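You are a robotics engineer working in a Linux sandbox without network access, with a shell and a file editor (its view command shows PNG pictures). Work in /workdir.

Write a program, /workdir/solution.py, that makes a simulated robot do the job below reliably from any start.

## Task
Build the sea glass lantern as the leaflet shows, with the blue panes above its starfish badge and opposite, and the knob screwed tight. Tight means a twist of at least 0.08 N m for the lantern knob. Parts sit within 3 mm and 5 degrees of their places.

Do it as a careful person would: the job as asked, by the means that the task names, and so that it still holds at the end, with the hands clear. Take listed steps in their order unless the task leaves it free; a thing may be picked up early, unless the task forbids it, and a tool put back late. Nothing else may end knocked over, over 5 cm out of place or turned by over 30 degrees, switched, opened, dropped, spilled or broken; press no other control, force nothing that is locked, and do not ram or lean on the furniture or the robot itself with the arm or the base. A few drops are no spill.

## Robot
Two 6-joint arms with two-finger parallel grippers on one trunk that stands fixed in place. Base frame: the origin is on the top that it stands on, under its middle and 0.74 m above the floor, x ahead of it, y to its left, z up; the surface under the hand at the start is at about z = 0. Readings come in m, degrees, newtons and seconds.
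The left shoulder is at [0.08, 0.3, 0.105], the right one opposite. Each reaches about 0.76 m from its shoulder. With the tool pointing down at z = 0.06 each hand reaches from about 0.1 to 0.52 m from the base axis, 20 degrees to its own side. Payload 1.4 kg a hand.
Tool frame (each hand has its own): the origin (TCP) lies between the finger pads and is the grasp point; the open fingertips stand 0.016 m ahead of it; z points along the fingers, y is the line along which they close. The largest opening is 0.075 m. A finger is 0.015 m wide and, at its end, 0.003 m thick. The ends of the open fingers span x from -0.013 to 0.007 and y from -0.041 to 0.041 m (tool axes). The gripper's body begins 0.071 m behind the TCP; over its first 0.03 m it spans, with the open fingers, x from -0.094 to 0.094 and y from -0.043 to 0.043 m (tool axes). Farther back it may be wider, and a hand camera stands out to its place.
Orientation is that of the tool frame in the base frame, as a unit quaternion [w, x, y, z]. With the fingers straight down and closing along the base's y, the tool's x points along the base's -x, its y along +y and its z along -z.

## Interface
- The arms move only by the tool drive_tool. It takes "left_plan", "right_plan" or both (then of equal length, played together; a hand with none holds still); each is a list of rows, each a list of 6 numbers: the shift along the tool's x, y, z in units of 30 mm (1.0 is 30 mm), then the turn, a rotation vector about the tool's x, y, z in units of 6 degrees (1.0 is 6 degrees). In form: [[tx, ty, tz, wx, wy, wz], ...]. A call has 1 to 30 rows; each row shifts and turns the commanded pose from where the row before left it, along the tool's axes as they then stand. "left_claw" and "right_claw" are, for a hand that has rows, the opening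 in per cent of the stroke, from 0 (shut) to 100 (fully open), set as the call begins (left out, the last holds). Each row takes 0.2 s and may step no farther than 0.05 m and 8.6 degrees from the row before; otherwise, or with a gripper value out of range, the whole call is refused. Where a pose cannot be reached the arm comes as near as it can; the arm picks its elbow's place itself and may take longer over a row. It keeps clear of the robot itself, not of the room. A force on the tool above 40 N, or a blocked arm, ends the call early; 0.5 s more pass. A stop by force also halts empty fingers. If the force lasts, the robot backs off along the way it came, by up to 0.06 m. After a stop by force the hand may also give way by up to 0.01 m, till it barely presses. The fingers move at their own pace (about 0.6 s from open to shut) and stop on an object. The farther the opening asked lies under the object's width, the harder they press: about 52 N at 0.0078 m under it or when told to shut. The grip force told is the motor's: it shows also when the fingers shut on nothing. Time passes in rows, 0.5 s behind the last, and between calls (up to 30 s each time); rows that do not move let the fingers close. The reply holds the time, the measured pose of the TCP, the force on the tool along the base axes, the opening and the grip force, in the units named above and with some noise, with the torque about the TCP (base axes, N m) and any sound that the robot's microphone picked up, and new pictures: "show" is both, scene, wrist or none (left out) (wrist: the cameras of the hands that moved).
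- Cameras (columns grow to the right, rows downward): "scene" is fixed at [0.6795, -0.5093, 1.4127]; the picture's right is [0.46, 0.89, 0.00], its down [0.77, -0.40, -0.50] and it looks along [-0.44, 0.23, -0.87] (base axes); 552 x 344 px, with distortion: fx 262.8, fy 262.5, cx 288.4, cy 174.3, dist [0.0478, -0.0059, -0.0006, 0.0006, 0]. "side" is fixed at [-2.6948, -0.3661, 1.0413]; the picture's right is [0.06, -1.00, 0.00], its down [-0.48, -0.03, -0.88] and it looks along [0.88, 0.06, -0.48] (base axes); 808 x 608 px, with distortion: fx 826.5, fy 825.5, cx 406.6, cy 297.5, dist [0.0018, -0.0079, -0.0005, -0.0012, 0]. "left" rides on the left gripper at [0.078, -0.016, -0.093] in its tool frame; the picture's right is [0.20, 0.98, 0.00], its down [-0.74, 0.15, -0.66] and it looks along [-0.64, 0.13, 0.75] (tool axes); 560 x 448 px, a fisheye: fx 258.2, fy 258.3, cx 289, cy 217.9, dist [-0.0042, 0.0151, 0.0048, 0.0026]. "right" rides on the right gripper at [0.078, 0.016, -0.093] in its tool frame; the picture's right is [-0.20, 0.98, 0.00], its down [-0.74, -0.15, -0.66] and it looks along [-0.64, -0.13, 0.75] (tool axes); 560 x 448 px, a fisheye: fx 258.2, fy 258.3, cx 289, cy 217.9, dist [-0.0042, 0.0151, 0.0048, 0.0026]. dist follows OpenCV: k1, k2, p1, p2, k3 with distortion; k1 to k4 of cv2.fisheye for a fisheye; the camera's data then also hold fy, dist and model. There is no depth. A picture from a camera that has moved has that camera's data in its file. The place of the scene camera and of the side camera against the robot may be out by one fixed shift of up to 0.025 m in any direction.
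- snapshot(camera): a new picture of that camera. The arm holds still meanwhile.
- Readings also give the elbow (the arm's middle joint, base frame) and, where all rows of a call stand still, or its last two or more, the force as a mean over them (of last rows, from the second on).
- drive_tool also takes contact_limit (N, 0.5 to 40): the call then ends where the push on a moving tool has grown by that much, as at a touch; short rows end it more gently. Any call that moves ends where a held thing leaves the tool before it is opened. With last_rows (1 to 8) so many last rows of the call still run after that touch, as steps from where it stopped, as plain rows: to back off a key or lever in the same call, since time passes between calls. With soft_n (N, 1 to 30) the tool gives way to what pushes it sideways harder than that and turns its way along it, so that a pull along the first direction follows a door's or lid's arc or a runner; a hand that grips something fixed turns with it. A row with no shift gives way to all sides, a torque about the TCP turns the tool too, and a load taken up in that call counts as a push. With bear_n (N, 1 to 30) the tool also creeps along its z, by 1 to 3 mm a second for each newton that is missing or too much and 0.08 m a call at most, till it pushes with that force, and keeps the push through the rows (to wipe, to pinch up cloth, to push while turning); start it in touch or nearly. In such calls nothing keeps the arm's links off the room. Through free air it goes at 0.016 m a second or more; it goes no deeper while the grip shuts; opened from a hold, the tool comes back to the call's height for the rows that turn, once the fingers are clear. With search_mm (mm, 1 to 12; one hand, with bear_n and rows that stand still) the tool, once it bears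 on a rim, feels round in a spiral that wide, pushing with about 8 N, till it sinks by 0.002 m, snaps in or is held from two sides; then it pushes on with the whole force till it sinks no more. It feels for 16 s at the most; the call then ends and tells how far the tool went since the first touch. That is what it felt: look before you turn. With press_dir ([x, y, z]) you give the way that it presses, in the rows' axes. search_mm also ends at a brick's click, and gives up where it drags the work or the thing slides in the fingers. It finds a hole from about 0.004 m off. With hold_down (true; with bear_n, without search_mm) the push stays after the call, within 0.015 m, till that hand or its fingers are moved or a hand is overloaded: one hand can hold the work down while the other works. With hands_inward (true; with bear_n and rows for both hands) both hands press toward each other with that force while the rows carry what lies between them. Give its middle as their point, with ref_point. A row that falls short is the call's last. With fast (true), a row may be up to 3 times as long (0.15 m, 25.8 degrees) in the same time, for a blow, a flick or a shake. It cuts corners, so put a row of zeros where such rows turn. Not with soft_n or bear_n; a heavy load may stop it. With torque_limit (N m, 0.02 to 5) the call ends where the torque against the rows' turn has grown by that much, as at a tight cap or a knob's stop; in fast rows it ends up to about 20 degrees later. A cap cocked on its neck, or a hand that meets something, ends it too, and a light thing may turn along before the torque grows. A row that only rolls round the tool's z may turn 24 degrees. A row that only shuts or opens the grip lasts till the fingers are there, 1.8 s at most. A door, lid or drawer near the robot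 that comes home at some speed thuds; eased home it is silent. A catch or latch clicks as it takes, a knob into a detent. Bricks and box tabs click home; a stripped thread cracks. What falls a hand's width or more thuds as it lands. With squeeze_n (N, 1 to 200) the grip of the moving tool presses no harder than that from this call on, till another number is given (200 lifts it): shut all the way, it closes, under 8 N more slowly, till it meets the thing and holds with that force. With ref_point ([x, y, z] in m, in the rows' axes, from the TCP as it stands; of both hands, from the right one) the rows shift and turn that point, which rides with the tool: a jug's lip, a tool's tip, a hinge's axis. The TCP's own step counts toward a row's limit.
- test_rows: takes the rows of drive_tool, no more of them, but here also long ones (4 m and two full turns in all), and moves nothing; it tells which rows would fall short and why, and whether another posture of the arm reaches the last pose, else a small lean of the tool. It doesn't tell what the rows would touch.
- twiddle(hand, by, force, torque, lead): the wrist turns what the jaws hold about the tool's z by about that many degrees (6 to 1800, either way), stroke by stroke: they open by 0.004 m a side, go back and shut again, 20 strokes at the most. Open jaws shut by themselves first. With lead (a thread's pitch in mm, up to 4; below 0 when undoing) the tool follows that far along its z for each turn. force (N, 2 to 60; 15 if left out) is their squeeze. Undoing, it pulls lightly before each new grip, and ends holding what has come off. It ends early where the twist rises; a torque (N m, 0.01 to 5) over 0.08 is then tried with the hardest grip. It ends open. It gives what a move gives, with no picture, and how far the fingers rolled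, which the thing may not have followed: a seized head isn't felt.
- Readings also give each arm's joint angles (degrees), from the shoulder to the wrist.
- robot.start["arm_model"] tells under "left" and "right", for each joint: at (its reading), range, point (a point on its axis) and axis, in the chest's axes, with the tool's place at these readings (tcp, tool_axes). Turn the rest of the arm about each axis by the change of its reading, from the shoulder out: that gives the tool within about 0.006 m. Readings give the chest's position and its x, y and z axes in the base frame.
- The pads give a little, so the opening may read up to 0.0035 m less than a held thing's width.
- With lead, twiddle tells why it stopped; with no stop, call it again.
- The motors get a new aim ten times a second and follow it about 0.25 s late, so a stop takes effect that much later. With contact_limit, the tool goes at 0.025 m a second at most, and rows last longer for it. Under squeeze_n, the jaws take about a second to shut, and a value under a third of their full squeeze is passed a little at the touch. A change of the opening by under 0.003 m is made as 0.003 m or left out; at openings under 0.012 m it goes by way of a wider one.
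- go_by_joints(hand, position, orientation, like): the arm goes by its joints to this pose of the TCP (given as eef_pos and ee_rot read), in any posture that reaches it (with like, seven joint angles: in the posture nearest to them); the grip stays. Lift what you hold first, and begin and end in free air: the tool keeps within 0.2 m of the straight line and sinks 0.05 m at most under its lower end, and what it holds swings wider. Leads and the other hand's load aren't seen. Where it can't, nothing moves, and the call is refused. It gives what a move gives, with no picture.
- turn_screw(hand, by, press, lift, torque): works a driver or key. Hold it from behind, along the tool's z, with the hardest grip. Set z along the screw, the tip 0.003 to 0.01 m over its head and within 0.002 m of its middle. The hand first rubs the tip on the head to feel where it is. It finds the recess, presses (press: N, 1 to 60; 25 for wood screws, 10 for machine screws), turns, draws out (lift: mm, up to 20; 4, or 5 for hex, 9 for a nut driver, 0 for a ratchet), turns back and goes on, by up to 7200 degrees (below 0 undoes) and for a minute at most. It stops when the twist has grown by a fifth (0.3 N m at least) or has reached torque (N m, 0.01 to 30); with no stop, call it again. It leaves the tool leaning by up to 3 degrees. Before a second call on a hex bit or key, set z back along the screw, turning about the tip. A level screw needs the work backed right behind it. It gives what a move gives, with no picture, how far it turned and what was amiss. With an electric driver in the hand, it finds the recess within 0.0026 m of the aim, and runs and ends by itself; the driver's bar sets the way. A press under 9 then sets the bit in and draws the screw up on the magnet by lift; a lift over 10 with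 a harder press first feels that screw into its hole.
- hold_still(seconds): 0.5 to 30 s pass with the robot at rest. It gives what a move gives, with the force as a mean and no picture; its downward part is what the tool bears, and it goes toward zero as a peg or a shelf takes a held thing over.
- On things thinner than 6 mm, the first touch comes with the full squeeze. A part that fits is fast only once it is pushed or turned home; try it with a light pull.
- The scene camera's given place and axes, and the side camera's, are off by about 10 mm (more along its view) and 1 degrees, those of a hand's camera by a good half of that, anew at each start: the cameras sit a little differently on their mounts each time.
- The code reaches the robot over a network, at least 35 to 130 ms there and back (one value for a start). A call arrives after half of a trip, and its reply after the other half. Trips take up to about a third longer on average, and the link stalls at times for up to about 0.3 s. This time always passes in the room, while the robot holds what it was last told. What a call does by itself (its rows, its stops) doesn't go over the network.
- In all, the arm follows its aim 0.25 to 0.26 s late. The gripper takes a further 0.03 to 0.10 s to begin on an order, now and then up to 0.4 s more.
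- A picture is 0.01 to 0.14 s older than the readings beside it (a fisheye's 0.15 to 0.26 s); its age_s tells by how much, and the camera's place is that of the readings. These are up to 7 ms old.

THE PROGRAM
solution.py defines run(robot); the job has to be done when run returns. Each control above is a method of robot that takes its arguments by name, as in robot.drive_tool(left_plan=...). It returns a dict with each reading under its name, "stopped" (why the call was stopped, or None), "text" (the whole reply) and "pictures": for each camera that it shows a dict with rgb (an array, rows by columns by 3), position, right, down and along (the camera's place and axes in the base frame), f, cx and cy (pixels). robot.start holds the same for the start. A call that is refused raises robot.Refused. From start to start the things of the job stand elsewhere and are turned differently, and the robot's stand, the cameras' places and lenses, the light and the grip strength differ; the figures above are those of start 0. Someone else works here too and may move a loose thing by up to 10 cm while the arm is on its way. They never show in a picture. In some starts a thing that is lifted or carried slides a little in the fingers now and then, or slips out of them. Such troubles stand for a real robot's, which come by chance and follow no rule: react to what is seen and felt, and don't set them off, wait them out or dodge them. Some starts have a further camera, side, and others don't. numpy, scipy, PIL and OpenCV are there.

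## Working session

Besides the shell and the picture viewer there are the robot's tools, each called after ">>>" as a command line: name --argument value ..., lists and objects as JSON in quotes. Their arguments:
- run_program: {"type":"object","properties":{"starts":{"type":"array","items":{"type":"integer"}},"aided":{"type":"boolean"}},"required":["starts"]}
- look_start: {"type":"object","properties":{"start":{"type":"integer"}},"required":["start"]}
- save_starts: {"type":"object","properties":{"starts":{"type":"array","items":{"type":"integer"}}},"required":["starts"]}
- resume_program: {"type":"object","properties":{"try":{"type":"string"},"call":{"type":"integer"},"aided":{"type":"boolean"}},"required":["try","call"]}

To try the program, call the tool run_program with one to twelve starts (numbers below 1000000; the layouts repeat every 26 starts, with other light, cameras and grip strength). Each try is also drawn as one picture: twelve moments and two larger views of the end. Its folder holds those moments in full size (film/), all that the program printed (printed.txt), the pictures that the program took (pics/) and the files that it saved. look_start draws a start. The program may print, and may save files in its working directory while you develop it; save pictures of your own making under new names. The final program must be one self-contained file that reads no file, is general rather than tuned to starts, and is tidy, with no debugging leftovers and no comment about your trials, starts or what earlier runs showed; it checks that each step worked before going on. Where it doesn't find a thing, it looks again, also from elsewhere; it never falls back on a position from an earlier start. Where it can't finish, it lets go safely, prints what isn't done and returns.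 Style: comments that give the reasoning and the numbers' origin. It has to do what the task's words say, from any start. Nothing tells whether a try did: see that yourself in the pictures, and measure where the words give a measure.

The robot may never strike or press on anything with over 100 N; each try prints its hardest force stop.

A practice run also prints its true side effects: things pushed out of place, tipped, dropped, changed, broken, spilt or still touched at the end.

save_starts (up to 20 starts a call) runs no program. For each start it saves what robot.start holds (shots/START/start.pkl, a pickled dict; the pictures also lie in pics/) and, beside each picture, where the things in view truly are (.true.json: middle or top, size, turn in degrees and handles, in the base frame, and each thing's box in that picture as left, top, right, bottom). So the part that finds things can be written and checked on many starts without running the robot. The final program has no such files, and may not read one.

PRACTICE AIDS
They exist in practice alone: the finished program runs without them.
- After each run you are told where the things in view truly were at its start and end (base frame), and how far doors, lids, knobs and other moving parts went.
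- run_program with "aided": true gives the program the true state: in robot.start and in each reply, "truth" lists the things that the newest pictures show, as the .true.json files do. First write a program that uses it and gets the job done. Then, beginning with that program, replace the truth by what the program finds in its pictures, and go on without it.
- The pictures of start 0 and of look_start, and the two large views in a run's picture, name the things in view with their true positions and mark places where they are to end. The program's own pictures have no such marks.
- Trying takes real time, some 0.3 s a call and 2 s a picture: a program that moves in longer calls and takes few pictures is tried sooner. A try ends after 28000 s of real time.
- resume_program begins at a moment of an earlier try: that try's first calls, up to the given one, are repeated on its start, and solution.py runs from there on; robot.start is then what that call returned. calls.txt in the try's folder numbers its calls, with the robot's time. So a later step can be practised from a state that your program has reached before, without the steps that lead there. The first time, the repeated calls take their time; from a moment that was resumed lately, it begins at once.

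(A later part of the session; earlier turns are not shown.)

```bash
cd /workdir; ls; ls src runs; wc -l src/*.py; cat src/a_geom.py src/b_shape.py
```

```text
ba.py
cal1.pkl
cal1b.pkl
cal1c.pkl
cal3.pkl
cal3b.pkl
col.pkl
dev.py
dev0.py
dev1.py
dev2.py
mont.py
pics
runs
shapes_dev.py
shots
solution.py
src
start0
t.py
tab.py
v
runs:
002_start1
004_start1
005_start1
005_start3
006_start1
006_start2
007_start0
007_start10
007_start11
007_start16
007_start18
007_start19
007_start20
007_start21
007_start22
007_start25
007_start3
007_start4

src:
a_geom.py
b_shape.py
base0.py
c_view.py
d_parts.py
e1.py
e2.py
e3.py
e4.py
e_belief.py
f_chain.py
g_fit.py
h_search.py
mov0.py
   90 src/a_geom.py
  152 src/b_shape.py
   37 src/base0.py
   88 src/c_view.py
  173 src/d_parts.py
   23 src/e1.py
   42 src/e2.py
   27 src/e3.py
   13 src/e4.py
   88 src/e_belief.py
  130 src/f_chain.py
  107 src/g_fit.py
  125 src/h_search.py
   32 src/mov0.py
 1127 total
from functools import cached_property, lru_cache

import cv2
import numpy as np
from scipy.linalg import block_diag
from scipy.spatial import ConvexHull
from scipy.spatial.transform import Rotation

MM = 0.001
DEG = np.pi / 180
EX, EY, EZ = np.eye(3)


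# ----------------------------------------------------------------------------------------------
# Poses. A pose is a 4 x 4 matrix; a twist is (shift, rotation vector).
# ----------------------------------------------------------------------------------------------

def rot(vector):
    return cv2.Rodrigues(np.asarray(vector, float))[0]


def rotvec(R):
    return Rotation.from_matrix(R).as_rotvec()


def pose(position=(0, 0, 0), R=None):
    T = np.eye(4)
    T[:3, 3] = position
    if R is not None:
        T[:3, :3] = R
    return T


def shift(x=0.0, y=0.0, z=0.0):
    return pose((x, y, z))


def spin(degrees, axis=EZ):
    return pose(R=rot(np.asarray(axis) * degrees * DEG))


def inv(T):
    return pose(-T[:3, :3].T @ T[:3, 3], T[:3, :3].T)


def apply(T, points):
    """Points under one pose, or under each of a stack of poses."""
    moved = np.asarray(points, T.dtype) @ np.swapaxes(T[..., :3, :3], -1, -2)
    return moved + (T[..., None, :3, 3] if np.ndim(points) > 1 else T[..., :3, 3])


def from_twist(twist):
    return pose(twist[:3], rot(twist[3:]))


def to_twist(T):
    return np.r_[T[:3, 3], rotvec(T[:3, :3])]


def adjoint(T):
    """Carries a twist from T's own axes into the axes that T is given in."""
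    A = np.zeros((6, 6))
    A[:3, :3] = A[3:, 3:] = T[:3, :3]
    A[:3, 3:] = np.cross(T[:3, 3], T[:3, :3].T).T
    return A


def unit(v):
    v = np.asarray(v, float)
    return v / (np.linalg.norm(v, axis=-1, keepdims=True) + 1e-12)


def wrap(degrees, period=360.0):
    return (degrees + period / 2) % period - period / 2


def heading(v):
    return np.arctan2(v[1], v[0]) / DEG


def angle_between(a, b):
    return np.arccos(np.clip(unit(a) @ unit(b), -1, 1)) / DEG


def blend(A, B, share):
    """The pose that lies this share of the way from A to B."""
    turn = rotvec(B[:3, :3] @ A[:3, :3].T)
    return pose(A[:3, 3] + share * (B[:3, 3] - A[:3, 3]), rot(share * turn) @ A[:3, :3])




# ----------------------------------------------------------------------------------------------
# Shapes: convex solids (for hiding and for collisions) and edges (to be matched in pictures).
# ----------------------------------------------------------------------------------------------

CORNERS = ((1, 1), (-1, 1), (-1, -1), (1, -1))


class Shape:
    """Built from measures in mm, kept in m. `dark` is the side of an edge known to be darker."""

    def __init__(self, paint="pale"):
        self.paint = paint              # the colour of the solids added next
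        self.solids = []                # (convex hull, colour)
        self.mantles = []               # round walls, whose outline depends on the view
        self.points, self.tangents, self.dark = (np.zeros((0, 3)) for _ in range(3))
        self.line = np.zeros(0, int)    # which edge each point belongs to
        self.lines = 0

    def solid(self, corners):
        self.solids.append((ConvexHull(np.array(corners, float) * MM), self.paint))

    def block(self, x, y, z):
        self.solid([(a, b, c) for a in x for b in y for c in z])

    def drum(self, *rims):
        """A convex round solid through rims given as (radius, z)."""
        a = np.arange(16) * np.pi / 8
        self.solid([(r * np.cos(t), r * np.sin(t), z) for r, z in rims for t in a])

    def tube(self, inner, outer, z):
        for k in range(8):
            a = (k + np.array([0, 0.5, 1])) * np.pi / 4
            wall = [(outer, t) for t in a] + [(inner / np.cos(np.pi / 8), t) for t in a[::2]]
            self.solid([(r * np.cos(t), r * np.sin(t), h) for r, t in wall for h in z])

    def _add(self, points, tangents, dark):
        self.points = np.vstack([self.points, points * MM])
        self.tangents = np.vstack([self.tangents, np.broadcast_to(unit(tangents), points.shape)])
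        self.dark = np.vstack([self.dark, np.broadcast_to(dark, points.shape)])
        self.line = np.r_[self.line, np.full(len(points), self.lines)]
        self.lines += 1

    def edge(self, a, b, count, dark=(0, 0, 0)):
        a, b = np.array(a, float), np.array(b, float)
        share = (np.arange(count) + 1.0) / (count + 1)
        self._add(a + share[:, None] * (b - a), b - a, np.array(dark, float))

    def square(self, half, z, count, at=(0, 0), dark=0):
        """The four sides of a level square; dark is +1 for darker inside, -1 for outside."""
        for k in range(4):
            out, side = rot(EZ * k * np.pi / 2)[:, :2].T
            middle = np.array([*at, z]) + half * out
            self.edge(middle - half * side, middle + half * side, count, -dark * out)

    def rectangle(self, x, y, z):
        for k in (0, 1):
            self.edge((x[0], y[k], z), (x[1], y[k], z), int(x[1] - x[0]) // 12 + 1)
            self.edge((x[k], y[0], z), (x[k], y[1], z), int(y[1] - y[0]) // 12 + 1)

    def uprights(self, half, z, count):
        for x, y in CORNERS:
            self.edge((x * half, y * half, z[0]), (x * half, y * half, z[1]), count)

    def circle(self, radius, z, count, dark=0):
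        for a in np.split(np.arange(count) * 2 * np.pi / count, 4):
            out = np.c_[np.cos(a), np.sin(a), 0 * a]
            self._add(radius * out + z * EZ, np.cross(EZ, out), -dark * out)

    def mantle(self, low, high, count):
        """The wall between two rims, each (radius, z)."""
        self.mantles.append((np.array(low) * MM, np.array(high) * MM, count))

    def include(self, other, T):
        """Adds another shape's solids and straight edges, at pose T."""
        self.solids += [(ConvexHull(apply(T, hull.points)), paint) for hull, paint in other.solids]
        for k in range(other.lines):
            on = other.line == k
            self._add(apply(T, other.points[on]) / MM, other.tangents[on] @ T[:3, :3].T,
                      other.dark[on] @ T[:3, :3].T)

    def finish(self):
        """Packs the solids' planes into arrays, padded with planes that cut nothing."""
        planes = [np.unique(hull.equations.round(7), axis=0) for hull, _ in self.solids]
        self.normals = np.zeros((len(planes), max(map(len, planes)), 3), np.float32)
        self.offsets = np.ones(self.normals.shape[:2], np.float32)
        for k, own in enumerate(planes):
            self.normals[k, :len(own)], self.offsets[k, :len(own)] = own[:, :3], -own[:, 3]
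        self.corners = np.vstack([hull.points for hull, _ in self.solids])
        self.low, self.high = self.corners.min(0), self.corners.max(0)
        self.middle = (self.low + self.high) / 2
        self.radius = np.linalg.norm(self.corners - self.middle, axis=1).max()
        return self

    @cached_property
    def skin(self):
        """Points strewn evenly over the surface, with their normals and colours."""
        triangles = np.vstack([hull.points[hull.simplices] for hull, _ in self.solids])
        normals = np.vstack([hull.equations[:, :3] for hull, _ in self.solids])
        paints = np.concatenate([[list(COLOURS).index(paint)] * hull.nsimplex
                                 for hull, paint in self.solids])
        sides = triangles[:, 1:] - triangles[:, :1]
        area = np.linalg.norm(np.cross(sides[:, 0], sides[:, 1]), axis=1)
        random = np.random.default_rng(0)
        k = random.choice(len(area), 3000, p=area / area.sum())
        points = (random.dirichlet((1, 1, 1), len(k))[:, None] @ triangles[k])[:, 0]
        bare = self.distance(points + 0.2 * MM * normals[k]) > 0
        return points[bare], normals[k][bare], paints[k][bare]

    @cached_property
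    def cloud(self):
        """Corners and surface points some 6 mm apart, to be tested against other shapes."""
        points = np.vstack([self.corners, self.points, self.skin[0]])
        return points[np.unique(np.floor(points / (6 * MM)), axis=0, return_index=True)[1]]

    def edges(self, eye):
        """Points, tangents, dark sides and edge numbers, with the outlines as seen from eye."""
        parts = [(self.points, self.tangents, self.dark, self.line)]
        for k, ((r0, z0), (r1, z1), count) in enumerate(self.mantles):
            # The line of sight grazes a cone where it lies in the cone's tangent plane.
            reach = (r0 + (r1 - r0) * (eye[2] - z0) / (z1 - z0)) / (np.hypot(*eye[:2]) + 1e-9)
            for side in (0, 1) if abs(reach) < 0.9 else ():
                a = np.arctan2(eye[1], eye[0]) + (2 * side - 1) * np.arccos(reach)
                out = np.array([np.cos(a), np.sin(a), 0])
                low, high = r0 * out + z0 * EZ, r1 * out + z1 * EZ
                points = low + np.outer((np.arange(count) + 1.0) / (count + 1), high - low)
                parts.append((points, np.tile(unit(high - low), (count, 1)), points * 0,
                              np.full(count, self.lines + 2 * k + side)))
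        return [np.concatenate(column) for column in zip(*parts)]

    def hides(self, eye, points, grow):
        """Which points lie behind or in the shape, grown by `grow`, as seen from eye."""
        rays = points - eye
        share = np.clip(rays @ (self.middle - eye) / (rays * rays).sum(1), 0, 1)
        miss = np.linalg.norm(eye + share[:, None] * rays - self.middle, axis=1)
        near = np.flatnonzero(miss < self.radius + 2 * abs(grow))
        hidden = np.zeros(len(points), bool)
        if len(near):
            room = (self.offsets + grow - self.normals @ eye).astype(np.float32)[..., None]
            slope = self.normals @ rays[near].T.astype(np.float32)
            slope[slope == 0] = 1e-12
            cut = room / slope
            enter = np.maximum(np.where(slope < 0, cut, 0).max(1), 0)
            leave = np.minimum(np.where(slope > 0, cut, 1).min(1), 1)
            hidden[near] = (enter < leave).any(0)
        return hidden

    def distance(self, points):
        """A lower bound of each point's distance from the shape; below zero inside."""
        gaps = self.normals @ points.T.astype(np.float32) - self.offsets[..., None]
        return gaps.max(1).min(0)
```

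```bash
cd /workdir; cat src/c_view.py src/d_parts.py src/e_belief.py
```

```text
# ----------------------------------------------------------------------------------------------
# Pictures of a hand's fisheye camera.
# ----------------------------------------------------------------------------------------------

# Each colour's mean and spread in warmth, (R - B) / max, and in greenness, (G - (R + B) / 2) / max,
# in a picture balanced so that the lantern base's top is white.
COLOURS = {
    "pale": [(0.0, 0.09, 0.0, 0.04)],
    "cream": [(0.11, 0.08, 0.02, 0.035)],
    "slate": [(-0.12, 0.16, 0.0, 0.04)],
    "wood": [(0.28, 0.07, 0.03, 0.025)],
    "brass": [(0.72, 0.2, 0.09, 0.07)],
    "teal": [(-0.3, 0.1, 0.135, 0.05)],
    "blue": [(-0.5, 0.25, -0.03, 0.06)],
    "green": [(0.05, 0.12, 0.33, 0.15)],
}
COLOURS["glass"] = COLOURS["blue"] + COLOURS["green"]


class Picture:
    def __init__(self, data):
        self.focal = np.array([data["f"], data.get("fy", data["f"])])
        self.centre = np.array([data["cx"], data["cy"]])
        self.dist = np.array(data["dist"], float)
        self.rgb = np.asarray(data["rgb"], np.float32)[..., :3]
        # Edges are sought in brightness and two colour differences. Shading and wood grain
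        # hardly show in the latter, so they count a little more.
        mix = np.array([[0.3, 0.5, 0.2], [0.9, -0.9, 0], [0.45, 0.45, -0.9]], np.float32)
        self.channels = self.rgb @ mix.T
        rows, columns = np.indices(self.rgb.shape[:2])
        lit = cv2.blur(self.rgb.max(2), (3, 3)) > 12
        rim = np.hypot(columns - self.centre[0], rows - self.centre[1]) > 0.95 * self.focal[0]
        self.valid = cv2.erode((lit | ~rim).astype(np.uint8), np.ones((7, 7), np.uint8),
                               borderValue=0, borderType=cv2.BORDER_CONSTANT)

    def colours(self, white):
        """How well each pixel agrees with each of the colours, from 0 to 1."""
        r, g, b = np.moveaxis(cv2.GaussianBlur(self.rgb, (0, 0), 0.8) / np.float32(white), 2, 0)
        top = np.maximum(np.maximum(r, g), b) + 1e-3
        warm, green = (r - b) / top, (g - (r + b) / 2) / top
        return np.stack([np.max([np.exp(-0.5 * (((warm - w) / dw) ** 2 + ((green - n) / dn) ** 2) ** 2 / 3)
                                 for w, dw, n, dn in kinds], 0) for kinds in COLOURS.values()], 2)

    def project(self, X):
        """Pixels of points given in the camera's axes."""
        r = np.hypot(X[..., 0], X[..., 1]) + 1e-12
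        t = np.minimum(np.arctan2(r, X[..., 2]), 1.6)
        t2, k = t * t, self.dist
        scale = t * (1 + t2 * (k[0] + t2 * (k[1] + t2 * (k[2] + t2 * k[3])))) / r
        return self.centre + self.focal * X[..., :2] * scale[..., None]

    def rays(self, pixels):
        xy = (np.asarray(pixels, float) - self.centre) / self.focal
        d = np.linalg.norm(xy, axis=-1) + 1e-12
        t, k = d, self.dist
        for _ in range(8):
            t2 = t * t
            t = d / (1 + t2 * (k[0] + t2 * (k[1] + t2 * (k[2] + t2 * k[3]))))
        return np.concatenate([xy * (np.sin(t) / d)[..., None], np.cos(t)[..., None]], -1)

    def at(self, image, pixels):
        """The image's values at the nearest pixels; zero outside."""
        x, y = np.rint(pixels[..., 0]).astype(int), np.rint(pixels[..., 1]).astype(int)
        inside = (x >= 0) & (y >= 0) & (x < image.shape[1]) & (y < image.shape[0])
        values = image[np.where(inside, y, 0), np.where(inside, x, 0)]
        values[~inside] = 0
        return values

    def peaks(self, pixels, normals, dark, reach):
        """The sharpest steps within `reach` pixels across each edge point: their offsets and
        their strengths (0 to 1). A step of the wrong sense counts as none."""
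        across = np.arange(-2 * reach - 3, 2 * reach + 4) / 2
        total = 0
        for along in (-1.2, 0, 1.2):
            spots = (pixels + along * normals[:, ::-1] * (1, -1))[:, None] \
                + across[:, None] * normals[:, None]
            total = total + cv2.remap(self.channels, spots.astype(np.float32), None,
                                      cv2.INTER_CUBIC, borderMode=cv2.BORDER_REPLICATE)
        kernel = np.array([[-0.5, -1.5, -2, 0, 2, 1.5, 0.5]], np.float32) / 19.5
        change = cv2.filter2D(total, -1, kernel)[:, 3:-3]           # grey levels per pixel
        size = np.where(change[..., 0] * dark[:, None] > 0, 0, np.linalg.norm(change, axis=2))
        before, top, after = size[:, :-2], size[:, 1:-1], size[:, 2:]
        where = across[4:-4] + 0.25 * (before - after) / np.minimum(before - 2 * top + after, -1e-6)
        # Grain gives steps of about 1.5; a plain edge gives 5 to 40.
        strength = ((top > before) & (top >= after)) * np.clip((top - 1.5) / (top + 5), 0, 1)
        best = np.argsort(-strength, 1)[:, :2 + reach // 3]
        return (np.take_along_axis(a, best, 1).astype(np.float32)
                for a in (where.clip(-reach, reach), strength))


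# ----------------------------------------------------------------------------------------------
# The kit's parts and the hand, in mm as measured in close pictures. Each part's origin is the
# middle of its underside.
# ----------------------------------------------------------------------------------------------

PITCH = 48          # of the posts, from the lantern's middle
DECK = 32           # the base's top
BOARD = 8           # the boards' thickness
SLOTS = (-84, -28, 28, 84)


def base_shape():
    s = Shape("slate")
    s.block((-75, 75), (-75, 75), (0, 13))
    s.paint = "pale"
    s.block((-68, 68), (-68, 68), (13, DECK))
    s.paint = "brass"
    s.tube(26, 28.7, (DECK, 38))
    s.square(75, 13, 20)
    s.square(75, 0, 10)
    s.square(68, DECK, 24)
    s.square(68, 13, 14, dark=-1)
    for x, y in CORNERS:
        s.square(9.15, DECK, 4, (x * PITCH, y * PITCH), dark=1)
    s.circle(26, 38, 24)
    s.circle(28.7, 38, 24)
    s.circle(26, DECK, 24, dark=-1)
    s.circle(28.7, DECK, 24, dark=1)
    return s.finish()


def board_shape(racks):
    s = Shape("wood")
    s.block((-130, 130), (-120, 120), (0, BOARD))
    s.rectangle((-130, 130), (-120, 120), BOARD)
    s.rectangle((-130, 130), (-120, 120), 0)
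    for x, y, top in racks:
        s.block(x, y, (BOARD, top))
        s.rectangle(x, y, top)
    return s.finish()


def post_shape():
    s = Shape("cream")
    s.block((-9, 9), (-9, 9), (0, 112.4))
    s.drum((4, 112.4), (4, 116), (1.5, 122.5))
    s.uprights(9, (0, 112.4), 16)
    for k in range(4):
        out, side = rot(EZ * k * np.pi / 2)[:, :2].T
        s.edge(9 * out - 9 * side, 9 * out + 9 * side, 4)
        for e in (-1, 1):
            groove = 9 * out + 2.2 * e * side
            s.edge(groove + 18 * EZ, groove + 104 * EZ, 12, dark=-e * side)
            s.edge(9 * out + 4 * e * side + 112.4 * EZ, 9 * (out + e * side) + 112.4 * EZ, 2)
    s.mantle((4, 112.4), (4, 117), 3)
    return s.finish()


def pane_shape(colour):
    s = Shape(colour)
    s.block((-42.5, 42.5), (-2, 2), (0, 94))
    for y in (-2, 2):
        for z in (0, 94):
            s.edge((-42.5, y, z), (42.5, y, z), 14)
        for x in (-42.5, 42.5):
            s.edge((x, y, 0), (x, y, 94), 14)
    return s.finish()


def frame_shape():
    s = Shape()
    for e in (-1, 1):
        s.block((-60, 60), (36 * e, 60 * e), (0, 10))
        s.block((36 * e, 60 * e), (-36, 36), (0, 10))
    for z in (0, 10):
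        s.square(60, z, 18)
        s.square(36, z, 12)
    s.uprights(60, (0, 10), 2)
    for x, y in CORNERS:
        s.square(4.6, 10, 2, (x * PITCH, y * PITCH), dark=1)
    return s.finish()


def roof_shape():
    s = Shape("teal")
    s.solid([(x * r, y * r, z) for x, y in CORNERS for r, z in ((64, 9), (64, 10.5), (17.6, 35))])
    s.block((-35, 35), (-35, 35), (0, 9))
    s.block((-17.6, 17.6), (-17.6, 17.6), (35, 52))
    s.paint = "brass"
    s.drum((2.7, 52), (2.7, 61))
    s.square(64, 10.5, 20)
    s.square(17.6, 52, 6)
    s.square(17.6, 35, 6)
    s.uprights(17.6, (35, 52), 4)
    for x, y in CORNERS:
        s.edge((64 * x, 64 * y, 10.5), (17.6 * x, 17.6 * y, 35), 10)
    s.mantle((2.7, 52), (2.7, 61), 4)
    return s.finish()


def holder_shape():
    s = Shape("brass")
    s.tube(20.3, 25, (0, 22))
    s.drum((25, 0), (25, 3))
    s.circle(25, 22, 40)
    s.circle(20.3, 22, 32)
    s.circle(25, 0, 32)
    s.circle(20.3, 3, 24)
    s.mantle((25, 0), (25, 22), 6)
    return s.finish()


def candle_shape():
    s = Shape("cream")
    s.drum((19, 0), (19, 41))
    s.paint = "brass"
    s.drum((2, 41), (4, 48), (1, 58))
    s.circle(19, 41, 32)
    s.circle(19, 0, 32)
    s.mantle((19, 0), (19, 41), 10)
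    return s.finish()


def knob_shape():
    s = Shape("brass")
    s.drum((10.5, 0), (10.5, 12))
    s.paint = "pale"
    s.drum((13.5, 12), (13.5, 25.5), (9, 31))
    s.circle(10.5, 0, 20)
    s.circle(13.5, 12, 24)
    s.circle(13.5, 25.5, 24)
    s.circle(9, 31, 16)
    s.mantle((10.5, 0), (10.5, 12), 3)
    s.mantle((13.5, 12), (13.5, 25.5), 5)
    s.mantle((13.5, 25.5), (9, 31), 2)
    return s.finish()


def leaflet_shape(w=210, d=140, h=265):
    """The sheet leans back from its lower edge, on a stand."""
    s = Shape()
    s.solid([(x, y, z) for x in (-w, w) for y, z in ((0, 0), (d, h), (193, 0))])
    s.edge((-w, 0, 0), (w, 0, 0), 30)
    s.edge((-w, d, h), (w, d, h), 20)
    for x in (-w, w):
        s.edge((x, 0, 0), (x, d, h), 24)
    return s.finish()


@lru_cache(None)
def hand_shape(opening):
    """Fingers and gripper body in the tool's axes; the opening in mm."""
    s = Shape()
    for side in (-1, 1):
        def at(x, y, z):
            return x, side * (y + opening / 2), z
        tip, kink, knee = at(6.6, 2.85, 15.8), at(6.6, 7.63, -11.2), at(6.6, 23.07, -48.3)
        front, root = at(6.6, -0.73, 15.8), at(6.6, 3.9, -60)
        back, heel = at(-3.75, -0.73, 15.8), at(-48.7, 2.4, -32)
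        waist = [kink, at(6.6, 0.9, -11.2), at(-29.1, 1, -11.2)]
        s.solid([tip, front, back, at(-3.75, 2.85, 15.8)] + waist)
        s.solid(waist + [knee, heel, root, at(6.6, 23, -63), at(-48.7, 20, -63), at(-48.7, 4, -63)])
        s.solid([heel] + [at(x, y, z) for x in (-48.7, -100) for y in (4, 20) for z in (-45, -63)])
        s.edge(tip, kink, 8, dark=-side * EY)
        s.edge(kink, knee, 12, dark=-side * EY)
        s.edge(tip, front, 2, dark=-EZ)
        s.edge(back, heel, 12, dark=EX)
        s.edge(front, root, 14)
    s.block((-100, 7), (-47, 47), (-90, -62))
    s.block((-71, -17), (-27, 27), (-190, -90))
    return s.finish()


# ----------------------------------------------------------------------------------------------
# What is believed: one Kalman filter over the arm's faults and the poses of all things.
# ----------------------------------------------------------------------------------------------

def spread(shift_mm, turn_deg):
    """The covariance of a twist, from standard deviations (one, or one for each axis)."""
    sigma = np.r_[np.ones(3) * shift_mm * MM, np.ones(3) * turn_deg * DEG]
    return np.diag(sigma ** 2)


class Belief:
    def __init__(self):
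        self.cov = np.zeros((0, 0))
        self.members = []

    def add(self, member, cov):
        self.members.append(member)
        self.cov = block_diag(self.cov, cov)
        return slice(len(self.cov) - len(cov), len(self.cov))

    def relation(self, frame, thing):
        """The thing's pose in a frame (None: the table's), and how the state bears on it."""
        if frame is None:
            return thing.pose(), thing.gain()
        T = inv(frame.pose()) @ thing.pose()
        return T, thing.gain() - adjoint(inv(T)) @ frame.gain()

    def learn(self, gain, info, pull):
        """Takes in a measurement of gain @ state, given in information form."""
        PH = self.cov @ gain.T
        K = PH @ np.linalg.inv(np.eye(len(info)) + info @ gain @ PH)
        step = K @ pull
        self.cov -= K @ info @ PH.T
        self.cov = (self.cov + self.cov.T) / 2
        for member in self.members:
            member.nudge(step[member.slot])


class Thing:
    """A pose that rides on a parent (None: the table), with a shape."""

    def __init__(self, belief, name, shape, parent=None, local=np.eye(4), cov=np.zeros((6, 6))):
        self.belief, self.name, self.shape = belief, name, shape
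        self.parent, self.local = parent, local
        self.slot = belief.add(self, cov)

    def nudge(self, step):
        self.local = self.local @ from_twist(step)

    def pose(self):
        return self.local if self.parent is None else self.parent.pose() @ self.local

    def gain(self):
        if self.parent is None:
            H = np.zeros((6, len(self.belief.cov)))
        else:
            H = adjoint(inv(self.local)) @ self.parent.gain()
        H[:, self.slot] += np.eye(6)
        return H

    def put(self, parent, local, cov):
        """Forgets where the thing was."""
        self.parent, self.local = parent, local
        self.belief.cov[self.slot, :] = self.belief.cov[:, self.slot] = 0
        self.loosen(cov)

    def loosen(self, cov):
        self.belief.cov[self.slot, self.slot] += cov

    def hand_over(self, parent):
        """Lets the thing ride on another parent from now on."""
        self.local, H = self.belief.relation(parent, self)
        self.parent = parent
        P = self.belief.cov
        P[self.slot, :] = H @ P
        P[:, self.slot] = P @ H.T

    def confine(self, frame, local, cov):
        """Learns that the thing lies at `local` in a frame, within cov."""
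        T, H = self.belief.relation(frame, self)
        info = np.linalg.inv(cov)
        self.belief.learn(H, info, info @ to_twist(inv(T) @ local))

    def rides_on(self, other):
        return self is other or (isinstance(self.parent, Thing) and self.parent.rides_on(other)) \
            or self.parent is other
```

```bash
cd /workdir; cat src/f_chain.py src/g_fit.py src/h_search.py
```

```text
# ----------------------------------------------------------------------------------------------
# The arm's chain. "Read" joint angles are the motors'; "true" ones include the arm's faults.
# ----------------------------------------------------------------------------------------------

def reading_pose(reply, hand):
    w, x, y, z = reply[hand + "_ee_rot"]
    return pose(reply[hand + "_eef_pos"], Rotation.from_quat([x, y, z, w]).as_matrix())


class Chain:
    def __init__(self, start, hand):
        model, chest = start["arm_model"][hand], np.array(start["chest position"])
        self.hand = hand
        self.used = [k for k, (low, high) in enumerate(model["range"]) if high > low]
        self.zero, self.limits, axes, points = (np.array(model[key], float)[self.used]
                                                for key in ("at", "range", "axis", "point"))
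        self.axes, self.points = unit(axes), points + chest
        self.tool = pose(model["tcp"] + chest,
                         Rotation.from_matrix(np.transpose(model["tool_axes"])).as_matrix())
        self.screws = np.zeros((6, 4, 4))
        self.screws[:, :3, :3] = np.cross(np.eye(3), self.axes[:, None])
        self.screws[:, :3, 3] = np.cross(self.points, self.axes)

    def links(self, q, mount=np.eye(4)):
        """For joint angles (..., 6): the tool's pose, and each joint's point and axis."""
        a = ((q - self.zero) * DEG)[..., None, None]
        T = np.eye(4) + np.sin(a) * self.screws + (1 - np.cos(a)) * (self.screws @ self.screws)
        T[..., 0, :, :] = mount @ T[..., 0, :, :]
        for k in range(1, 6):
            T[..., k, :, :] = T[..., k - 1, :, :] @ T[..., k, :, :]
        points = (T[..., :3, :3] @ self.points[..., None])[..., 0] + T[..., :3, 3]
        return T[..., 5, :, :] @ self.tool, points, (T[..., :3, :3] @ self.axes[..., None])[..., 0]

    def jacobian(self, q, mount=np.eye(4)):
        """The tool's pose, and its shift and turn along the table's axes per degree."""
        T, points, axes = self.links(q, mount)
        J = np.concatenate([np.cross(axes, T[..., None, :3, 3] - points), axes], -1)
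        return T, np.swapaxes(J, -1, -2) * DEG

    def solve(self, targets, q, mount=np.eye(4), limits=None):
        """Joint angles for a stack of poses, from a first guess, and which poses were reached."""
        low, high = (self.limits if limits is None else limits).T
        q = np.broadcast_to(q, (len(targets), 6)).copy()
        scale = np.array([1, 1, 1, 0.2, 0.2, 0.2])      # a turn counts by the hand's length
        active = np.arange(len(q))
        for _ in range(25):
            T, J = self.jacobian(q[active], mount)
            turn = targets[active, :3, :3] @ np.swapaxes(T[:, :3, :3], 1, 2)
            miss = np.c_[targets[active, :3, 3] - T[:, :3, 3], rotvec(turn)] * scale
            far = np.abs(miss).max(1) > 0.02 * MM
            active, miss, J = active[far], miss[far], J[far] * scale[:, None]
            if not len(active):
                break
            Jt = np.swapaxes(J, 1, 2)
            step = np.linalg.solve(Jt @ J + 1e-9 * np.eye(6), Jt @ miss[..., None])[..., 0]
            step *= 25 / np.maximum(np.abs(step).max(1, keepdims=True), 25)
            q[active] = np.clip(q[active] + step, low, high)
        return q, ~np.isin(np.arange(len(q)), active)

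    def read(self, reply):
        """The joint angles, sharpened by the tool's pose, which is told with finer digits."""
        q = np.array(reply[self.hand + "_joint angles"])[self.used]
        T, J = self.jacobian(q)
        told = reading_pose(reply, self.hand)
        miss = np.r_[told[:3, 3] - T[:3, 3], rotvec(told[:3, :3] @ T[:3, :3].T)]
        W = np.linalg.inv(spread(0.1, 0.05))
        return q + np.linalg.solve(J.T @ W @ J + np.eye(6) / 0.05 ** 2, J.T @ W @ miss)


class Tool:
    """The tool's true frame. Its unknowns: the twist of the arm's mount; for each joint an offset,
    a scale error and a sag under gravity; and a rest that changes as the joints move (play)."""
    PLAY = np.array([0.1, 0.1, 0.12, 0.15, 0.15, 0.15])     # degrees

    def __init__(self, belief, chain, q):
        self.belief, self.chain, self.q = belief, chain, q
        self.mount, self.faults = np.eye(4), np.zeros(24)
        self.foot = pose(chain.points[0])
        sigma = np.r_[[1.8] * 6, [0.3] * 6, 0, 0.1, 0.12, 0.4, 0.4, 0, self.PLAY]
        self.slot = belief.add(self, block_diag(spread(3, 0.7), np.diag(sigma ** 2)))
        self.known = None

    def nudge(self, step):
        self.mount = self.mount @ self.foot @ from_twist(step[:6]) @ inv(self.foot)
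        self.faults = self.faults + step[6:]
        self.known = None

    def terms(self, q):
        """What each of a joint's four faults is multiplied with: (..., 4, 6)."""
        T, points, axes = self.chain.links(q)
        # Rough masses: 1 kg at the elbow, 0.6 kg at the wrist, 1.1 kg in the hand.
        masses = [(1.0, points[..., 2, :], 2), (0.6, points[..., 3, :], 3),
                  (1.1, apply(T, (-0.044, 0, -0.12)), 6)]
        torque = sum(9.8 * m * np.cross(axes, at[..., None, :] - points)[..., 2] * (np.arange(6) < n)
                     for m, at, n in masses)
        one = np.ones_like(torque)
        return np.stack([one, (q - self.chain.zero) * DEG, -torque, one], -2)

    def bend(self, q):
        """True minus read joint angles."""
        return (self.terms(q) * self.faults.reshape(4, 6)).sum(-2)

    def stand_at(self, q):
        """The joints now read q. The play is forgotten over some 15 degrees of travel."""
        keep = np.exp(-np.abs(q - self.q) / 15 - np.abs(q - self.q).max() / 60)
        play = slice(self.slot.stop - 6, self.slot.stop)
        P = self.belief.cov
        P[play, :] *= keep[:, None]
        P[:, play] *= keep
        P[play, play] += np.diag((1 - keep ** 2) * self.PLAY ** 2)
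        self.faults[-6:] *= keep
        self.q, self.known = q, None

    def pose_at(self, q):
        return self.chain.links(q + self.bend(q), self.mount)[0]

    def pose(self):
        if self.known is None:
            self.known = self.pose_at(self.q)
        return self.known

    def gain(self):
        T, J = self.chain.jacobian(self.q + self.bend(self.q), self.mount)
        J = block_diag(T[:3, :3].T, T[:3, :3].T) @ J
        H = np.zeros((6, len(self.belief.cov)))
        H[:, self.slot] = np.hstack([adjoint(inv(T) @ self.mount @ self.foot)]
                                    + [J * term for term in self.terms(self.q)])
        return H


# ----------------------------------------------------------------------------------------------
# Fitting a shape's edges to a picture.
# ----------------------------------------------------------------------------------------------

class Outline:
    """The edge points of a shape that a picture shows, with the shape at pose T in the camera's
    axes and `others` (shape, pose) standing in the way."""

    def __init__(self, picture, shape, T, others):
        eye = inv(T)[:3, 3]
        points, tangents, dark, line = shape.edges(eye)
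        X = apply(T, points)
        keep = np.flatnonzero(picture.at(picture.valid, picture.project(X)))
        keep = keep[~shape.hides(eye, points[keep], -0.15 * MM)]
        for other, place in others:
            if len(keep):
                back = inv(place)
                keep = keep[~other.hides(back[:3, 3], apply(back, X[keep]), 0.4 * MM)]
        pixels = picture.project(X[keep])
        # Pixels per metre along each of the shape's axes.
        slope = np.stack([picture.project(X[keep] + 1e-6 * T[:3, k]) - pixels
                          for k in range(3)], 2) / 1e-6
        along = (slope @ tangents[keep, :, None])[..., 0]
        scale = picture.focal[0] / np.linalg.norm(X[keep], axis=1)
        sideways = np.linalg.norm(along, axis=1) > 0.3 * scale      # not seen end on
        keep, slope, along = keep[sideways], slope[sideways], unit(along[sideways])
        self.points, self.tangents, self.line = points[keep], tangents[keep], line[keep]
        self.pixels, self.normals = pixels[sideways], np.c_[-along[:, 1], along[:, 0]]
        across = (self.normals[:, None] @ slope)[:, 0]
        self.dark = np.sign((across * dark[keep]).sum(1))
        self.slope = np.c_[across, np.cross(self.points, across)]     # pixels per twist
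        # The points of one edge share their errors, so a long edge counts as a few points.
        self.weight = (3 / np.maximum(np.bincount(self.line)[self.line], 3)) ** 0.7
        # Two edges side by side blur into one, which lies at neither's place.
        apart = self.pixels[:, None] - self.pixels
        self.crowded = ((self.line[:, None] != self.line)
                        & (np.abs(self.normals @ self.normals.T) > 0.95)
                        & (np.abs(apart @ self.normals[..., None])[..., 0] < 3)
                        & (np.abs(apart @ along[..., None])[..., 0] < 7)).any(1)
        self.blur = np.hypot(np.where(self.crowded, 1.1, 0.5), 0.2 * MM * scale[sideways])


def align(A, peaks, strength, weight, blur, starts, rounds):
    """Finds the step u, a priori normal with unit spread, that brings the edge points (moved by
    A @ u pixels) onto peaks. All starts are drawn toward their nearest peaks, each round with
    less added blur and fewer starts left."""
    u = starts
    for extra, count in rounds:
        width = np.hypot(blur, extra).astype(np.float32)
        miss = (peaks - (u @ A.T).astype(np.float32)[..., None]) / width[:, None]
        like = strength * np.exp(-0.5 * np.minimum(miss * miss, 50))
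        score = np.log(1 + like.max(2) / 0.1) @ weight - 0.5 * (u * u).sum(1)
        best = np.argsort(-score)[:count]
        like = like[best]
        total = like.sum(2) + 1e-12
        aim = (like * peaks).sum(2) / total
        w = weight * total / (total + 0.1) * np.minimum(total * 3, 1) / width ** 2
        info = (A.T * w[:, None]) @ A
        pull = (w * aim) @ A
        u = np.linalg.solve(info + np.eye(6), pull[..., None])[..., 0]
    return u[0], score[best[0]], w[0], aim[0], total[0]


class Fit:
    """The pose near `expected` (covariance cov) at which the shape's edges match the picture.
    match: the share of edge points found; score: the evidence for this pose."""

    def __init__(self, picture, shape, expected, cov, others):
        values, vectors = np.linalg.eigh(cov)
        root = vectors * np.sqrt(np.maximum(values, 0))
        random = np.random.default_rng(0)
        self.pose, self.match, self.score, self.seen = expected, 0.0, 0.0, 0.0
        u, share, last = np.zeros(6), 1.0, False
        while True:
            outline = Outline(picture, shape, self.pose, others)
            if len(outline.pixels) < 6:
                return
            A = outline.slope @ root
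            doubt = share * np.percentile(np.linalg.norm(A, axis=1), 80)        # pixels
            peaks, strength = picture.peaks(outline.pixels, outline.normals, outline.dark,
                                            int(np.clip(3 * doubt + 2, 4, 30)))
            starts = u + share * 1.3 * random.normal(size=(int(min(100 * doubt, 700)) + 1, 6))
            starts[0] = u
            rounds = [(doubt / 2, 40), (doubt / 3, 30), (doubt / 5, 15), (doubt / 8, 8),
                      (doubt / 16, 3), (doubt / 16, 1)]
            u, score, w, aim, found = align(A, peaks + (A @ u).astype(np.float32)[:, None], strength,
                                            outline.weight, outline.blur, starts, rounds)
            self.pose = expected @ from_twist(root @ u)
            if last:
                break
            last = doubt < 4
            share *= 0 if last else 0.3
        self.outline, self.step, self.score = outline, root @ u, score
        self.misses = np.where(found > 0.02, aim - A @ u, np.nan)
        self.seen = outline.weight.sum()
        self.match = np.minimum(found * 3, 1) @ outline.weight / self.seen
        self.info = (outline.slope.T * w) @ outline.slope
        self.pull = (w * aim) @ outline.slope

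    def teach(self, belief, gain):
        """Passes the fit on, allowing for faults of the shape, the lens and the linear model."""
        floor = spread(0.12 + 0.03 * np.linalg.norm(self.step[:3]) / MM,
                       0.08 + 0.03 * np.linalg.norm(self.step[3:]) / DEG)
        soften = np.linalg.inv(np.eye(6) + self.info @ floor)
        belief.learn(gain, soften @ self.info, soften @ self.pull)


# ----------------------------------------------------------------------------------------------
# Searching pictures for a shape whose place is not known.
# ----------------------------------------------------------------------------------------------

def sphere_points(count):
    z = 1 - (2 * np.arange(count) + 1) / count
    a = np.arange(count) * np.pi * (3 - 5 ** 0.5)
    return np.c_[np.sqrt(1 - z * z) * np.cos(a), np.sqrt(1 - z * z) * np.sin(a), z]


class View:
    """A picture made ready for a search: the camera's pose, its colours, and what is not yet
    covered by known things (shape, pose)."""

    def __init__(self, picture, camera, white, covers):
        self.picture, self.back = picture, inv(camera).astype(np.float32)
        self.colours = picture.colours(white)
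        self.soft = cv2.GaussianBlur(picture.channels, (0, 0), 1.2)
        self.free = picture.valid.copy()
        for shape, T in covers:
            for hull, _ in shape.solids:
                triangles = hull.points[hull.simplices]
                X = apply(self.back @ T, np.vstack([hull.points, triangles.mean(1),
                                                    *(triangles + triangles[:, [1, 2, 0]]) / 2]))
                X = X[X[:, 2] > 0.1 * np.linalg.norm(X, axis=1)]
                if len(X) > 2:
                    cv2.fillConvexPoly(self.free, cv2.convexHull(picture.project(X).astype(np.int32)), 0)


class Template:
    """What a shape looks like from each side: coloured spots, and edges with the way across."""
    SIDES = sphere_points(160)
    COUNT = 40

    def __init__(self, shape):
        self.shape = shape
        size = (len(self.SIDES), self.COUNT)
        self.made = np.zeros(size[0], bool)
        self.spots, self.edges, self.across = np.zeros((3, *size, 3), np.float32)
        self.paints, self.dark = np.zeros((2, *size), int)

    def make(self, k):
        shape, side, random = self.shape, self.SIDES[k], np.random.default_rng(k)
        eye = shape.middle + 0.35 * side
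        points, normals, paints = (a[:600] for a in shape.skin)
        chance = np.maximum(normals @ side, 0) * ~shape.hides(eye, points, -0.15 * MM)
        # Each colour gets its say, however little of it there is.
        chance /= np.sqrt(np.bincount(paints, chance)[paints] + 1)
        pick = random.choice(len(points), self.COUNT, p=chance / chance.sum())
        self.spots[k], self.paints[k] = points[pick], paints[pick]
        points, tangents, dark, _ = shape.edges(eye)
        across = np.cross(tangents, side)
        seen = np.flatnonzero(~shape.hides(eye, points, -0.15 * MM) & (np.linalg.norm(across, axis=1) > 0.3))
        pick = seen[np.linspace(0, len(seen) - 1, self.COUNT).astype(int)] if len(seen) else 0
        self.edges[k], self.across[k] = points[pick], unit(across[pick])
        self.dark[k] = np.sign((across[pick] * dark[pick]).sum(-1))
        self.made[k] = True

    def rate(self, views, poses, width=None):
        """How well the colours agree, for each pose; with a width, times how much the picture
        changes over that width across the edges."""
        total, weight = np.zeros((2, len(poses)))
        for view in views:
            picture, T = view.picture, view.back @ poses.astype(np.float32)
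            middle = apply(T, self.shape.middle)
            side = (-(middle[:, None] @ T[:, :3, :3])[:, 0] @ self.SIDES.T.astype(np.float32)).argmax(1)
            for k in np.unique(side[~self.made[side]]):
                self.make(k)
            pixels = picture.project(apply(T, self.spots[side]))
            free = picture.at(view.free, pixels)
            x, y = np.moveaxis((pixels * free[..., None]).astype(int), 2, 0)
            value = (view.colours[y, x, self.paints[side]] * free).sum(1) / (free.sum(1) + 1e-6)
            if width:
                one, two = (picture.project(apply(T, self.edges[side] + e * self.across[side]))
                            for e in (width, -width))
                both = picture.at(view.free, one) * picture.at(view.free, two)
                change = picture.at(view.soft, one) - picture.at(view.soft, two)
                size = np.linalg.norm(change, axis=2) * (change[..., 0] * self.dark[side] <= 0)
                value *= (both * size / (size + 30)).sum(1) / (both.sum(1) + 4)
            share = free.mean(1) ** 2
            total, weight = total + share * value, weight + share
        return total / (weight + 0.25)


def scatter(random, poses, middle, shift_mm, turn_deg):
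    """The poses, each shifted along and turned about the table's axes at random."""
    moved = poses.copy()
    turn = Rotation.from_rotvec(random.normal(size=(len(poses), 3)) * turn_deg * DEG).as_matrix()
    moved[:, :3, :3] = turn @ poses[:, :3, :3]
    moved[:, :3, 3] += apply(poses, middle) - apply(moved, middle) \
        + random.normal(size=(len(poses), 3)) * shift_mm * MM
    return moved


def distinct(poses, scores, shape, count):
    """The best poses, none of them near a better one."""
    marks = apply(poses, [shape.middle, shape.middle + shape.radius * EZ / 2])
    left, chosen = np.argsort(-scores), []
    while len(left) and len(chosen) < count:
        chosen.append(left[0])
        left = left[np.linalg.norm(marks[left] - marks[left[0]], axis=2).max(1) > shape.radius / 3]
    return poses[chosen], scores[chosen]


def search(views, shape, poses, step_mm, step_deg, slack):
    """The likeliest few poses, from a grid of poses with these steps. `slack` (mm, degrees) is
    how far the shape may lie above or aslant of the grid's poses."""
    template, random = Template(shape), np.random.default_rng(0)
    scores = np.concatenate([template.rate(views, part)
                             for part in np.array_split(poses, len(poses) // 4000 + 1)])
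    poses = poses[np.argsort(-scores)[:4000]]
    scores = template.rate(views, poses, 0.5 * step_mm * MM)
    seeds = distinct(poses, scores, shape, 24)[0]
    for share in (0.6, 0.5, 0.3, 0.2):
        poses = scatter(random, np.repeat(seeds, 1600 // len(seeds), 0), shape.middle,
                        share * np.array([step_mm, step_mm, slack[0]]),
                        share * np.array([slack[1], slack[1], step_deg])).reshape(len(seeds), -1, 4, 4)
        poses[:, 0] = seeds
        width = max(2, 0.7 * share * step_mm) * MM
        scores = template.rate(views, poses.reshape(-1, 4, 4), width).reshape(len(seeds), -1)
        seeds, scores = distinct(poses[np.arange(len(seeds)), scores.argmax(1)], scores.max(1),
                                 shape, len(seeds) * 2 // 3)
    return seeds, scores
```

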